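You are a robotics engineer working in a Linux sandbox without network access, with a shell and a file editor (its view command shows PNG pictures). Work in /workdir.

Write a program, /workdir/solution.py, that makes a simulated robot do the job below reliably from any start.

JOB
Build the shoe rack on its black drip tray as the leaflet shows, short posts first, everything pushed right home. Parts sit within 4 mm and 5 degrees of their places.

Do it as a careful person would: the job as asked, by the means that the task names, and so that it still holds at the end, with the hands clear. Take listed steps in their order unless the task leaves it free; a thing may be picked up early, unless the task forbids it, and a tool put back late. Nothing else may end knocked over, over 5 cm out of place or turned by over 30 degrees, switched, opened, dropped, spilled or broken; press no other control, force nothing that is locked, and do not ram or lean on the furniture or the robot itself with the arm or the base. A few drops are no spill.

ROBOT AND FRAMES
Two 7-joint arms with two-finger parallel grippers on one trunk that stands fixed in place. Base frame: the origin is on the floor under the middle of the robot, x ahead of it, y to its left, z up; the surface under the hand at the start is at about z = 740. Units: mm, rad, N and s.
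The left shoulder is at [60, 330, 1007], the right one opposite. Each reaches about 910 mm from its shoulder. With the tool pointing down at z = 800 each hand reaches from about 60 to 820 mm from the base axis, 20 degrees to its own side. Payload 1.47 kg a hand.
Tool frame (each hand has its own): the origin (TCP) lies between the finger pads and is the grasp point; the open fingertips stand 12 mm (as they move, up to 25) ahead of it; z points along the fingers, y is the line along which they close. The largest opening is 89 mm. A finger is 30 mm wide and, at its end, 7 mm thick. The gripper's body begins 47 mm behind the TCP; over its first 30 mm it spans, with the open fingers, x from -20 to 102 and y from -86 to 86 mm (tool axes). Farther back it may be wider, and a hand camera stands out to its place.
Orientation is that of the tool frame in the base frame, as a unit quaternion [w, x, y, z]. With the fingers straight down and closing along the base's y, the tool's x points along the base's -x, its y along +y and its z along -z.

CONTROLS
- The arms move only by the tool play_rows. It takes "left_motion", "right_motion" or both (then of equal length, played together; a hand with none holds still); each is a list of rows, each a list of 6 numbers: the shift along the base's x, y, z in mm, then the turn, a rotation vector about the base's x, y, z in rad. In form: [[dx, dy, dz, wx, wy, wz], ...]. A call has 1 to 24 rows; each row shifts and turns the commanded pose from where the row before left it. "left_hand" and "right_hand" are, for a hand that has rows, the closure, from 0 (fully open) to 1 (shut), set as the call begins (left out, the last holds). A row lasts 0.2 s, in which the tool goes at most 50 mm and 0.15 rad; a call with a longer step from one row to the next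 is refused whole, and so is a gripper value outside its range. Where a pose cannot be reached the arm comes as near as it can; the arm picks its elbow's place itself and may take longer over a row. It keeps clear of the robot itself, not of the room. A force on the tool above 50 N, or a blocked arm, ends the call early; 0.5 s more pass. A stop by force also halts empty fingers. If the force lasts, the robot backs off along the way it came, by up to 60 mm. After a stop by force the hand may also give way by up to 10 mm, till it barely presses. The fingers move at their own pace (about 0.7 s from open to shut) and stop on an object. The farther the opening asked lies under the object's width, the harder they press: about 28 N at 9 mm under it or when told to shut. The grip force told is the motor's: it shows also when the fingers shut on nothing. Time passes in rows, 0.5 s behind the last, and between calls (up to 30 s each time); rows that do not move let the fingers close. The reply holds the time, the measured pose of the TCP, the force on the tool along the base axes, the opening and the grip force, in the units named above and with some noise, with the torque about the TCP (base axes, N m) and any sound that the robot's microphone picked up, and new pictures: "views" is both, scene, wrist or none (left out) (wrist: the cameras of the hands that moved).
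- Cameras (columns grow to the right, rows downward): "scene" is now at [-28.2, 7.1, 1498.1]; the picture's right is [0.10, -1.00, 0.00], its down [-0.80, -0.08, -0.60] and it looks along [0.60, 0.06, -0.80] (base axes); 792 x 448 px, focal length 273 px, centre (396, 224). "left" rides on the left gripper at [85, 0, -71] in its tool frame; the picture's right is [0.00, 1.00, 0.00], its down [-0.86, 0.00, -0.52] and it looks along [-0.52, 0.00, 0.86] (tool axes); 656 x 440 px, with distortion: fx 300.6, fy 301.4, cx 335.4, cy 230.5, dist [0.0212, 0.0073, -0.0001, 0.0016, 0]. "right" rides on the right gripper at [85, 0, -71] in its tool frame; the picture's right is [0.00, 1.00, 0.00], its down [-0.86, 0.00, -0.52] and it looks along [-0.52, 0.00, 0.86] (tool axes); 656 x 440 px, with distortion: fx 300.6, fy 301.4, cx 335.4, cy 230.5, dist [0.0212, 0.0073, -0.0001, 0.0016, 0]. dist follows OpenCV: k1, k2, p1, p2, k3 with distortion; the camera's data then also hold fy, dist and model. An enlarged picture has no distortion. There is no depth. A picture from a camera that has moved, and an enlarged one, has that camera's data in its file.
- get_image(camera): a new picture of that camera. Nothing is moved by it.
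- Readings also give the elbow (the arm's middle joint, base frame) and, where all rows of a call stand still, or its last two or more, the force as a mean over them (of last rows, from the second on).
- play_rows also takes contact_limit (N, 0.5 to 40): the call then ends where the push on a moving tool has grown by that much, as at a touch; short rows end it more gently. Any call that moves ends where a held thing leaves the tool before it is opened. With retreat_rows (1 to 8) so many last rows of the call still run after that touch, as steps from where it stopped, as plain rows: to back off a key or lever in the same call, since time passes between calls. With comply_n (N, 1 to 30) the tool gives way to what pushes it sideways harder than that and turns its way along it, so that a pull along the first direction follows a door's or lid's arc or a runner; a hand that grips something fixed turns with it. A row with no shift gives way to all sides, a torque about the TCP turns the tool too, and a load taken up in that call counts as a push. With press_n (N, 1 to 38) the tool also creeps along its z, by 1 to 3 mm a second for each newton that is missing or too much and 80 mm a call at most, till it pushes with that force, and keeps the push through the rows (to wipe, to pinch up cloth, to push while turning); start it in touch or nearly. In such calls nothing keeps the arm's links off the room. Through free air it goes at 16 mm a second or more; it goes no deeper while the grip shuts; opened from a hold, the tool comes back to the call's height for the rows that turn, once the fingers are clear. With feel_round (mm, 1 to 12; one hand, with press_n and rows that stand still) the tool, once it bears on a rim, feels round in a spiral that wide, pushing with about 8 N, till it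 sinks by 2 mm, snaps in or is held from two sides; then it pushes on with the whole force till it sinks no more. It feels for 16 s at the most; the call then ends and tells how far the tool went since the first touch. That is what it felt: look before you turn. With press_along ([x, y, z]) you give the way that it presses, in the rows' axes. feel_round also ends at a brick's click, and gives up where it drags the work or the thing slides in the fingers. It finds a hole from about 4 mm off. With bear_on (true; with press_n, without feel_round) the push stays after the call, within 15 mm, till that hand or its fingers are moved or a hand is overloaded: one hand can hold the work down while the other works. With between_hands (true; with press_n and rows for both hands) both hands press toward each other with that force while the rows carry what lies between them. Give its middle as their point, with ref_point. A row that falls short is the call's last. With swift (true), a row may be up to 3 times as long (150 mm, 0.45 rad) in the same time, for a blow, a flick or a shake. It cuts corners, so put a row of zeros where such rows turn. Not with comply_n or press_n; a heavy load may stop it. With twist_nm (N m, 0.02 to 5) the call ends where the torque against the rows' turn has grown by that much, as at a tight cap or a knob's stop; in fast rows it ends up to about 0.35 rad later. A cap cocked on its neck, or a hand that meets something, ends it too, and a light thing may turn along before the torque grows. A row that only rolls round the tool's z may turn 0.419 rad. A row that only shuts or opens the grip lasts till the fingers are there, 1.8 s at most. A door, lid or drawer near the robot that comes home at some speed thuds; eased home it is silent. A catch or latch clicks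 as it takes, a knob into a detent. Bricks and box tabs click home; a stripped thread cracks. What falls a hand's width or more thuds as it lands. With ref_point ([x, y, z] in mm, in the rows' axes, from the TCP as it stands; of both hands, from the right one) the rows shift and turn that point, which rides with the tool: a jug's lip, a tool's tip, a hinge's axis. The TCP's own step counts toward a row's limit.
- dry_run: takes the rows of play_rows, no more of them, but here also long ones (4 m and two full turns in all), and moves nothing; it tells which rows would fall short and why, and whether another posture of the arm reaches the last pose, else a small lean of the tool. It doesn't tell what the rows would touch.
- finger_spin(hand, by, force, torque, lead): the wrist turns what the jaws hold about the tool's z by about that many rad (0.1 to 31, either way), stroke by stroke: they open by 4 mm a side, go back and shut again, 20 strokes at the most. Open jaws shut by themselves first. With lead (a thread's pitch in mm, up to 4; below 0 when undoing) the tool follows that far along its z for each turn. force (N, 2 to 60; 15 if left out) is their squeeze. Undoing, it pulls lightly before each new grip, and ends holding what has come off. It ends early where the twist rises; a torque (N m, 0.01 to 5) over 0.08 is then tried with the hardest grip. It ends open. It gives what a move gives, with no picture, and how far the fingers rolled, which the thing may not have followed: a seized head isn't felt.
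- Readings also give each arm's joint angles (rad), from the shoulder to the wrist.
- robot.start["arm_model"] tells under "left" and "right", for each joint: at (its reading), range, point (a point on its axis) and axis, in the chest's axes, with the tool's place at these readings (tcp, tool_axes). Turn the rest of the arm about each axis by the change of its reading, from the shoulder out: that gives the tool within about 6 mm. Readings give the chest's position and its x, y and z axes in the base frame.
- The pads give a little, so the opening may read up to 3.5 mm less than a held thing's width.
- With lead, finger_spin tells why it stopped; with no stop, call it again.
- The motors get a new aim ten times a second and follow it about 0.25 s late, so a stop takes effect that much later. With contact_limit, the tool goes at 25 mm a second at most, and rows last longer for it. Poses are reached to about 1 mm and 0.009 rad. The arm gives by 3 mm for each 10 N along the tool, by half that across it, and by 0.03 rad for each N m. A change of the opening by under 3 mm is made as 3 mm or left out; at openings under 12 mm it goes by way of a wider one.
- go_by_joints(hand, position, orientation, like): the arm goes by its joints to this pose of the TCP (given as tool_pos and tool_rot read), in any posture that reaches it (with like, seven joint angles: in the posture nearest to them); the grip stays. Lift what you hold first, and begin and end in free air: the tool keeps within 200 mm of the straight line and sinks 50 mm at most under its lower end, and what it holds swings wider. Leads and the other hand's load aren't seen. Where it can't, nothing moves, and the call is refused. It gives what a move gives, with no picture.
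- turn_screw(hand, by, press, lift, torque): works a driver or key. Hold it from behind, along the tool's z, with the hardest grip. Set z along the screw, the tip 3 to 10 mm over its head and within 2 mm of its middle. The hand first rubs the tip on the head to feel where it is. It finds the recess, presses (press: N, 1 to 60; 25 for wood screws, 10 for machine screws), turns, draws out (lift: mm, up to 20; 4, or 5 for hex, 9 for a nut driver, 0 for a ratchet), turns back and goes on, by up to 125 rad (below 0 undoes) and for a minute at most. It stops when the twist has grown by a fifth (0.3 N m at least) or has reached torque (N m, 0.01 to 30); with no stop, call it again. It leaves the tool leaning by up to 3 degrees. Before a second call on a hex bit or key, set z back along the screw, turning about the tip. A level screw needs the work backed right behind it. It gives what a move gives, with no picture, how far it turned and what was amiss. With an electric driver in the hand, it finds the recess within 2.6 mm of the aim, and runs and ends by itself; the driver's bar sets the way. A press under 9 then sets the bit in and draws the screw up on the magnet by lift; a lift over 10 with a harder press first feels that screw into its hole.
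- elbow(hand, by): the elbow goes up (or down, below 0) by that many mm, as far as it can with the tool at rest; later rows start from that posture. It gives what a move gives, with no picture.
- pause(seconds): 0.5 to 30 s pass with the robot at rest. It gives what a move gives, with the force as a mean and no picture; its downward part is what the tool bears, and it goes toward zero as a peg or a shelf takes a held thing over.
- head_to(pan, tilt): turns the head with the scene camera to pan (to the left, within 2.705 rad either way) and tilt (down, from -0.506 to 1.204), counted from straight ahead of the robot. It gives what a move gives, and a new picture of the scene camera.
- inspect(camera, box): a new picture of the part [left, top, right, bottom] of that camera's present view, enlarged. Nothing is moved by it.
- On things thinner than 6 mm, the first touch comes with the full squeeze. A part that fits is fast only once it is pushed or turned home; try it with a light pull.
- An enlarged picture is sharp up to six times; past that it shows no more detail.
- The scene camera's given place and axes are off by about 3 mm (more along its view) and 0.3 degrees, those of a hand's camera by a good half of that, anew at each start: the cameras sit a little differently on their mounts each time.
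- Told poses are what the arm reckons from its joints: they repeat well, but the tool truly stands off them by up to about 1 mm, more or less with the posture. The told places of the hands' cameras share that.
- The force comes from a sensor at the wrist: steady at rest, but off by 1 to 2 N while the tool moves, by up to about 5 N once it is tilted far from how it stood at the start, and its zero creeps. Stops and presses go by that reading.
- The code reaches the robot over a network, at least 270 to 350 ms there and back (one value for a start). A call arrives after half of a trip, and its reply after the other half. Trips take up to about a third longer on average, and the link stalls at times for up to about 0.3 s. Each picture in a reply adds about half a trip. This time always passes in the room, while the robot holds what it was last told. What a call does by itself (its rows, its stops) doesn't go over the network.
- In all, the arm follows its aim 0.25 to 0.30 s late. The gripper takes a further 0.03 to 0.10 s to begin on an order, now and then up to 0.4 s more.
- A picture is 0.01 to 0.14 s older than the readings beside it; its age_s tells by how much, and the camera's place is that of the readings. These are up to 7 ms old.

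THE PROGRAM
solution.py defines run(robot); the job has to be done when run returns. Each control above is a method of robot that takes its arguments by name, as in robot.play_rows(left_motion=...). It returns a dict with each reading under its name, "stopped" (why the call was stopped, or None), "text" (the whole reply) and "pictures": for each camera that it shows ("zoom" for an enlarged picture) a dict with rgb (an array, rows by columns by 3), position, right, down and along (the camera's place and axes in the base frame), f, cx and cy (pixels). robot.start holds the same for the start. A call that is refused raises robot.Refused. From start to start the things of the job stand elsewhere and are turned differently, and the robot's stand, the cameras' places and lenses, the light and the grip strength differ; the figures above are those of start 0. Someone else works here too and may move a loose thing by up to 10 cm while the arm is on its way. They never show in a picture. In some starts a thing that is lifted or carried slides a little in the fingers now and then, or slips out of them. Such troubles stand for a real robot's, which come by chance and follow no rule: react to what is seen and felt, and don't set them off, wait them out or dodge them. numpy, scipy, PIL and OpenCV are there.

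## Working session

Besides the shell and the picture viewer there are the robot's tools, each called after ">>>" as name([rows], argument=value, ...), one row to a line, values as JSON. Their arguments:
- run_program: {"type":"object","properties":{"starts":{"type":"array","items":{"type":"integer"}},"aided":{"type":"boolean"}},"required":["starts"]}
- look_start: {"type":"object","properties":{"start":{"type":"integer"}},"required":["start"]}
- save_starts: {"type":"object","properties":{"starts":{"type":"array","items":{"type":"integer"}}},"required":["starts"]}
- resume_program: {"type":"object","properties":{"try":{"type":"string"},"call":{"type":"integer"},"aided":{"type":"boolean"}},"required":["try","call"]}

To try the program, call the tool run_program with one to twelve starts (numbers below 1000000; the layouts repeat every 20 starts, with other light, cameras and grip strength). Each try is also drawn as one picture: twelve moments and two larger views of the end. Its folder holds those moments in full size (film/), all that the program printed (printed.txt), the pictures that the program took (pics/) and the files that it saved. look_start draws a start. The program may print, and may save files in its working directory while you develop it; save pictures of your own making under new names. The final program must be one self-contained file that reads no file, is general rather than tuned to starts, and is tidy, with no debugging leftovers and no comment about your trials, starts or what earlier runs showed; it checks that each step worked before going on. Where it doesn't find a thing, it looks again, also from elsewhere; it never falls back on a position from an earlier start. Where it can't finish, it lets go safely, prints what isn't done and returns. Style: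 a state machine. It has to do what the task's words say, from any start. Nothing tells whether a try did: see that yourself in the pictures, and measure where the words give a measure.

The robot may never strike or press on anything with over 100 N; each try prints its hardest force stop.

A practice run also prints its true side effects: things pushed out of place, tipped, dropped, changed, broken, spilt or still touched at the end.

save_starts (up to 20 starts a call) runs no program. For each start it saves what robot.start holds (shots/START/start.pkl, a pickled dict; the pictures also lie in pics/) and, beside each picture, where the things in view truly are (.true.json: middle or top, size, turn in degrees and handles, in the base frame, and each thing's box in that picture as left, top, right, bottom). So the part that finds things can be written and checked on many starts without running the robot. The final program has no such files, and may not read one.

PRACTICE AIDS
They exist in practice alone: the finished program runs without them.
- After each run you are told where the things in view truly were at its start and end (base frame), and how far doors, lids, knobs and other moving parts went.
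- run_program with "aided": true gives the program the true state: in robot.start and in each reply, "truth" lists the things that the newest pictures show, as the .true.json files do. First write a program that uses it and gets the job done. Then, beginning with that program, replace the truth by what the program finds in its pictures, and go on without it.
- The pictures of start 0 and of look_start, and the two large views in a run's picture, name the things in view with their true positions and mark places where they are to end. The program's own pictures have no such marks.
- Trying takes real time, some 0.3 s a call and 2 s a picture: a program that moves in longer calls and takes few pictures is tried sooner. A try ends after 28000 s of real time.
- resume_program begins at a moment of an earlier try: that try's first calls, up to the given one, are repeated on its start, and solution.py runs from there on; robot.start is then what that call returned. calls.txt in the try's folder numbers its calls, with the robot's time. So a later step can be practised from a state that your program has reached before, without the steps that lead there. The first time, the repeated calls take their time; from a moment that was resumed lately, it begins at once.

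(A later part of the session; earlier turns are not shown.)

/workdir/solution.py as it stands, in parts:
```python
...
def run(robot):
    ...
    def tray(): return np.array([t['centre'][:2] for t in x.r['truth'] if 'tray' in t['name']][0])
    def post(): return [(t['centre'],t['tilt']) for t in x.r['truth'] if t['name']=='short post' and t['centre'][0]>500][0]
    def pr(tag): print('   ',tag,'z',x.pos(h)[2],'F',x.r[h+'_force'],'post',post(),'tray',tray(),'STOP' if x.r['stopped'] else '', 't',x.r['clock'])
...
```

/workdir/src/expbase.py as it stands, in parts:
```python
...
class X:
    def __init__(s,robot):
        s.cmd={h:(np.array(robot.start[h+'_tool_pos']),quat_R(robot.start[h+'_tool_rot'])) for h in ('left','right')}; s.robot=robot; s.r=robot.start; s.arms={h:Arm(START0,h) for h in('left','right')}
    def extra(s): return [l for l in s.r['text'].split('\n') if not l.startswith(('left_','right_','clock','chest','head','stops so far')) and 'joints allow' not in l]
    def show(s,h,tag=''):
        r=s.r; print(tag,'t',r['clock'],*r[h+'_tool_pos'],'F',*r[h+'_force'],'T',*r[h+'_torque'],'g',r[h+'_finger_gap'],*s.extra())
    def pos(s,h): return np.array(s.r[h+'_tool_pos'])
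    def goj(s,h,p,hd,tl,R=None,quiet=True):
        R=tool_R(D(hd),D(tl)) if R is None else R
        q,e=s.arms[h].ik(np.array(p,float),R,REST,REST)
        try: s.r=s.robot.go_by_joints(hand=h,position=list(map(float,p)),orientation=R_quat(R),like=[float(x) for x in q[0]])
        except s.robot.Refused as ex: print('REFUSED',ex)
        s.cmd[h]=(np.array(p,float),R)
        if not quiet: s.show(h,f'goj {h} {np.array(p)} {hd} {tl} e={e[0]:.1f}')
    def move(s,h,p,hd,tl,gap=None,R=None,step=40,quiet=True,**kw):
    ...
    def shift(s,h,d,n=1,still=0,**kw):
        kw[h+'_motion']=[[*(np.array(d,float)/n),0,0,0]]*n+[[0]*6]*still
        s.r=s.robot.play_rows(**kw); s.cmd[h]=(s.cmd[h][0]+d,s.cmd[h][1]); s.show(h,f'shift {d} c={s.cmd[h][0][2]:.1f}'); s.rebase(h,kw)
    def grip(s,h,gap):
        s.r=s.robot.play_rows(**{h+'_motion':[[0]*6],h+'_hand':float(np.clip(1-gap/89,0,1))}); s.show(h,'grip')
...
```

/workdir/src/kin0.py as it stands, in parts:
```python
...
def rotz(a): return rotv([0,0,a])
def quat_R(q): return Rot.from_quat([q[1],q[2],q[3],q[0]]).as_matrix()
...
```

```bash
cd /workdir; grep -v "^grip" runs/007_start0/printed.txt | sed 's/\.0,/,/g; s/\.0\]/]/g' | cut -c1-150
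```

```text
== wiggle (1.3, 0)
    touch z 830.0 F [-0.3, -0.1, -0.5] post ([684, 253, 800], 0) tray [579.  95.] STOP t 24.8
    wig z 821.1 F [-0.2, -0.7, -0.3] post ([684, 253, 791], 0) tray [580.  96.]  t 30.5
    down z 809.0 F [-0.7, -0.1, -0.2] post ([684, 253, 779], 0) tray [580.  96.] STOP t 33.2
    open z 809.1 F [-0.5, 0.1, -0.4] post ([684, 253, 779], 0) tray [580.  96.]  t 35.4
== wiggle (0, -2.5)
    touch z 829.5 F [-0.2, -0.2, -0.6] post ([684, 252, 800], 0) tray [580.  97.] STOP t 47.5
    wig z 820.3 F [-1, 2.3, 1.3] post ([684, 252, 791], 1) tray [580.  96.]  t 53.3
    down z 808.0 F [0, 0.4, 0.3] post ([684, 252, 779], 1) tray [580.  96.] STOP t 56.0
    open z 808.0 F [-0.6, -0.2, -0.7] post ([683, 252, 779], 0) tray [580.  96.]  t 57.4
== wiggle (-2.5, 0)
    touch z 829.5 F [0, -0.2, -0.7] post ([681, 252, 800], 0) tray [580.  96.] STOP t 69.2
    wig z 820.1 F [-0.5, 0.8, -0.1] post ([681, 253, 791], 0) tray [578.  96.]  t 75.0
    down z 808.2 F [-0.1, 0.2, -0.1] post ([681, 253, 779], 0) tray [578.  96.] STOP t 77.7
    open z 808.1 F [-0.3, -0.4, -0.8] post ([681, 253, 779], 0) tray [578.  96.]  t 79.0
== wiggle (2.3, 2.3)
    touch z 829.6 F [-0.5, -0.3, -0.8] post ([683, 256, 801], 0) tray [578.  97.] STOP t 90.8
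    wig z 820.8 F [-1.2, -2.8, -0.4] post ([683, 255, 792], 2) tray [579.  97.]  t 96.6
    down z 817.6 F [-0.7, -1.8, -1.8] post ([682, 256, 789], 3) tray [579.  98.] STOP t 98.2
    open z 818.5 F [-0.5, -0.4, -0.6] post ([681, 256, 779], 0) tray [579.  98.]  t 99.5
== wigglefree (1.3, 0)
    touch z 829.1 F [-0.3, -0.1, -0.7] post ([683, 257, 800], 0) tray [579. 100.] STOP t 111.4
    wig z 821.8 F [-0.4, 0.9, -0.6] post ([682, 257, 793], 1) tray [580. 100.]  t 117.2
    down z 808.1 F [-0.4, -0.3, -0.2] post ([682, 257, 779], 1) tray [580. 100.] STOP t 120.1
    open z 808.1 F [-0.2, -0.5, -0.9] post ([682, 257, 779], 0) tray [580. 100.]  t 121.4
== wigglefree (0, -2.5)
    touch z 829.5 F [-0.5, -0.2, -0.8] post ([682, 255, 800], 0) tray [580. 100.] STOP t 133.4
    wig z 822.4 F [0, 0.7, -0.8] post ([682, 256, 793], 1) tray [579.  99.]  t 139.1
    down z 808.0 F [0.1, -0.2, -0.3] post ([682, 256, 779], 1) tray [579.  99.] STOP t 142.0
    open z 807.9 F [-0.3, -0.3, -0.8] post ([681, 256, 779], 0) tray [579.  99.]  t 143.3
== wigglefree (-2.5, 0)
    touch z 828.5 F [0.4, -0.3, -0.8] post ([679, 257, 800], 0) tray [579.  99.] STOP t 155.6
    wig z 821.2 F [-0.3, 0.4, -0.2] post ([679, 257, 793], 1) tray [578.  99.]  t 161.3
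    down z 807.7 F [-0.1, 0.2, 0] post ([679, 257, 779], 0) tray [578.  99.] STOP t 164.2
    open z 807.7 F [-0.1, -0.2, -1] post ([679, 257, 779], 0) tray [578.  99.]  t 165.5
== wigglefree (2.3, 2.3)
    touch z 829.9 F [-0.9, -0.6, -0.8] post ([681, 259, 801], 0) tray [578.  99.] STOP t 177.4
    wig z 822.4 F [-0.3, -3.4, -0.6] post ([681, 259, 794], 3) tray [578. 100.]  t 183.1
    down z 818.0 F [-0.6, -2.2, -1.1] post ([680, 259, 789], 3) tray [578. 101.] STOP t 184.8
    open z 818.3 F [-0.3, -0.5, -0.4] post ([679, 260, 779], 0) tray [578. 101.]  t 186.2
== feel (1.3, 0)
    touch z 828.6 F [-0.7, -0.2, -0.5] post ([680, 261, 800], 0) tray [578. 102.] STOP t 198.1
    feel z 807.6 F [-0.7, -0.2, -0.2] post ([678, 261, 779], 0) tray [578. 102.] STOP t 202.3
['the left tool went since the first touch: [-1.6, 0.7, -21]', 'stopped in row 3 (left hand): it sank and bears again, or is held from two sides; the 
    open z 807.6 F [-0.7, -0.2, -0.8] post ([678, 261, 779], 0) tray [578. 102.]  t 203.6
== feel (0, -2.5)
    touch z 829.6 F [-0.3, 0.1, -0.6] post ([678, 259, 801], 0) tray [578. 103.] STOP t 215.5
    feel z 807.5 F [0.3, -0.4, -0.1] post ([677, 261, 779], 1) tray [578. 102.] STOP t 220.9
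['the left tool went since the first touch: [-1, 1.8, -21.8]', 'stopped in row 3 (left hand): it sank and bears again, or is held from two sides; the 
    open z 807.5 F [-0.1, -0.4, -0.8] post ([678, 262, 779], 0) tray [578. 102.]  t 222.2
== feel (-2.5, 0)
    touch z 829.3 F [0.5, 0, -0.7] post ([675, 263, 800], 0) tray [578. 104.] STOP t 234.3
    feel z 808.1 F [0.3, 0, -0.2] post ([676, 263, 779], 1) tray [578. 104.] STOP t 238.5
['the left tool went since the first touch: [-0.6, -0.4, -19.5]', 'stopped in row 3 (left hand): it sank and bears again, or is held from two sides; t
    open z 808.0 F [-0.3, -0.7, -0.9] post ([677, 263, 779], 0) tray [578. 104.]  t 239.8
== feel (2.3, 2.3)
    touch z 830.2 F [-0.1, -0.5, -0.6] post ([679, 265, 802], 0) tray [578. 104.] STOP t 251.8
    feel z 807.7 F [0.2, 0.2, -0.3] post ([677, 264, 779], 1) tray [578. 104.] STOP t 257.5
['the left tool went since the first touch: [-1.6, -1.8, -22.7]', 'stopped in row 3 (left hand): it sank and bears again, or is held from two sides; t
    open z 807.7 F [0, -0.1, -0.8] post ([677, 264, 779], 0) tray [578. 104.]  t 258.9
== drop (1.3, 0)
    touch z 827.9 F [-0.6, -0.3, -1] post ([677, 265, 799], 0) tray [578. 105.] STOP t 270.9
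    open z 828.2 F [-0.4, -0.5, -0.6] post ([676, 265, 779], 0) tray [578. 105.]  t 272.2
== drop (0, -2.5)
    touch z 830.4 F [-0.5, 0.1, -0.7] post ([676, 263, 801], 0) tray [578. 105.] STOP t 284.3
    open z 830.4 F [-0.4, -0.1, -0.9] post ([676, 266, 779], 0) tray [578. 105.]  t 285.6
== drop (-2.5, 0)
    touch z 828.4 F [0.6, -0.6, -0.6] post ([674, 266, 800], 0) tray [578. 106.] STOP t 297.9
    open z 828.5 F [-0.1, -0.4, -0.8] post ([675, 266, 779], 0) tray [578. 106.]  t 299.3
== drop (2.3, 2.3)
    touch z 830.9 F [-0.3, -0.4, -0.6] post ([678, 268, 802], 0) tray [578. 106.] STOP t 311.4
    open z 831.4 F [-0.2, -0.4, -0.7] post ([675, 266, 779], 1) tray [578. 106.]  t 312.7
```

```bash
cd /workdir
cat > src/exp5.py <<'E'
def run(robot):
    x=X(robot)
    last={'T':robot.start['truth']}
    def log(h,tag):
        T=x.r['truth']; out=[]
        for t in T:
            if not any(u['name']==t['name'] and np.linalg.norm(np.subtract(u['centre'],t['centre']))<2.5 for u in last['T']):
                d=np.array(t['centre'])-x.pos(h); R=quat_R(x.r[h+'_tool_rot'])
                if np.linalg.norm(d)<70: out.append(f"{t['name']} inhand {np.round(R.T@d).astype(int)} z{t['foot_top_z'][1]-t['foot_top_z'][0]:.0f} tilt{t['tilt']}")
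                else: out.append(f"!!{t['name']} at {t['centre']} yaw{t['yaw']} tilt{t['tilt']} {t['foot_top_z']}")
        last['T']=T
        print(tag,x.r['clock'],'g',x.r[h+'_finger_gap'],*out,*x.extra())
    def find(name,c):
        return min((t for t in x.r['truth'] if t['name']==name),key=lambda t:np.linalg.norm(np.subtract(t['centre'],c)))
    x.goj('right',[450,-330,1000],0,30); log('right','go')
    x.goj('left',[420,300,1020],0,10); log('left','go')
    for name,c,h in [('side rail',(535,351,762),'left'),('shelf tube',(570,-181,760),'right'),('short post',(368,46,775),'left'),('side rail',(494,492,762),'left'),('shelf tube',(578,-224,760),'right')]:
        for k in range(3):
            t=find(name,c); c=np.array(t['centre'])
            if name=='side rail': hd,tl,gap=(t['yaw']+180)%180-90,10,36; P=c+rotz(np.radians(t['yaw']))@[4.5,0,14]
            if name=='shelf tube': hd,tl,gap=(t['yaw']+90)%180-90,20,28; P=c+[-3,0,13]
            if name=='short post': hd,tl,gap=0,20,28; P=c+[-3,0,29]
            if k==0: x.move(h,[*P[:2],1000],hd,tl,gap=gap)
            x.move(h,P+[0,0,[120,60,0][k]],hd,tl,gap=gap,step=25); log(h,f'{name} approach{k}')
        x.grip(h,0)
        for j,(d,dh) in enumerate([((0,0,50),0),((0,0,120),0),((0,0,200),0),((60,0,200),40),((0,0,200),0),((0,0,45),0)]):
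            x.move(h,P+d,hd+dh,tl); log(h,f'carry{j}')
            if x.r[h+'_finger_gap']<8: break
        else:
            x.shift(h,[0,0,-46],n=10,contact_limit=3)
        x.grip(h,gap); log(h,'released')
        x.move(h,[*P[:2],1000],hd,tl); log(h,'up')
        if name=='short post': x.move(h,[450,400,1020],hd,tl)
E
cat src/kin0.py src/start0.py src/expbase.py src/exp5.py > solution.py
```

```text
(no output)
```

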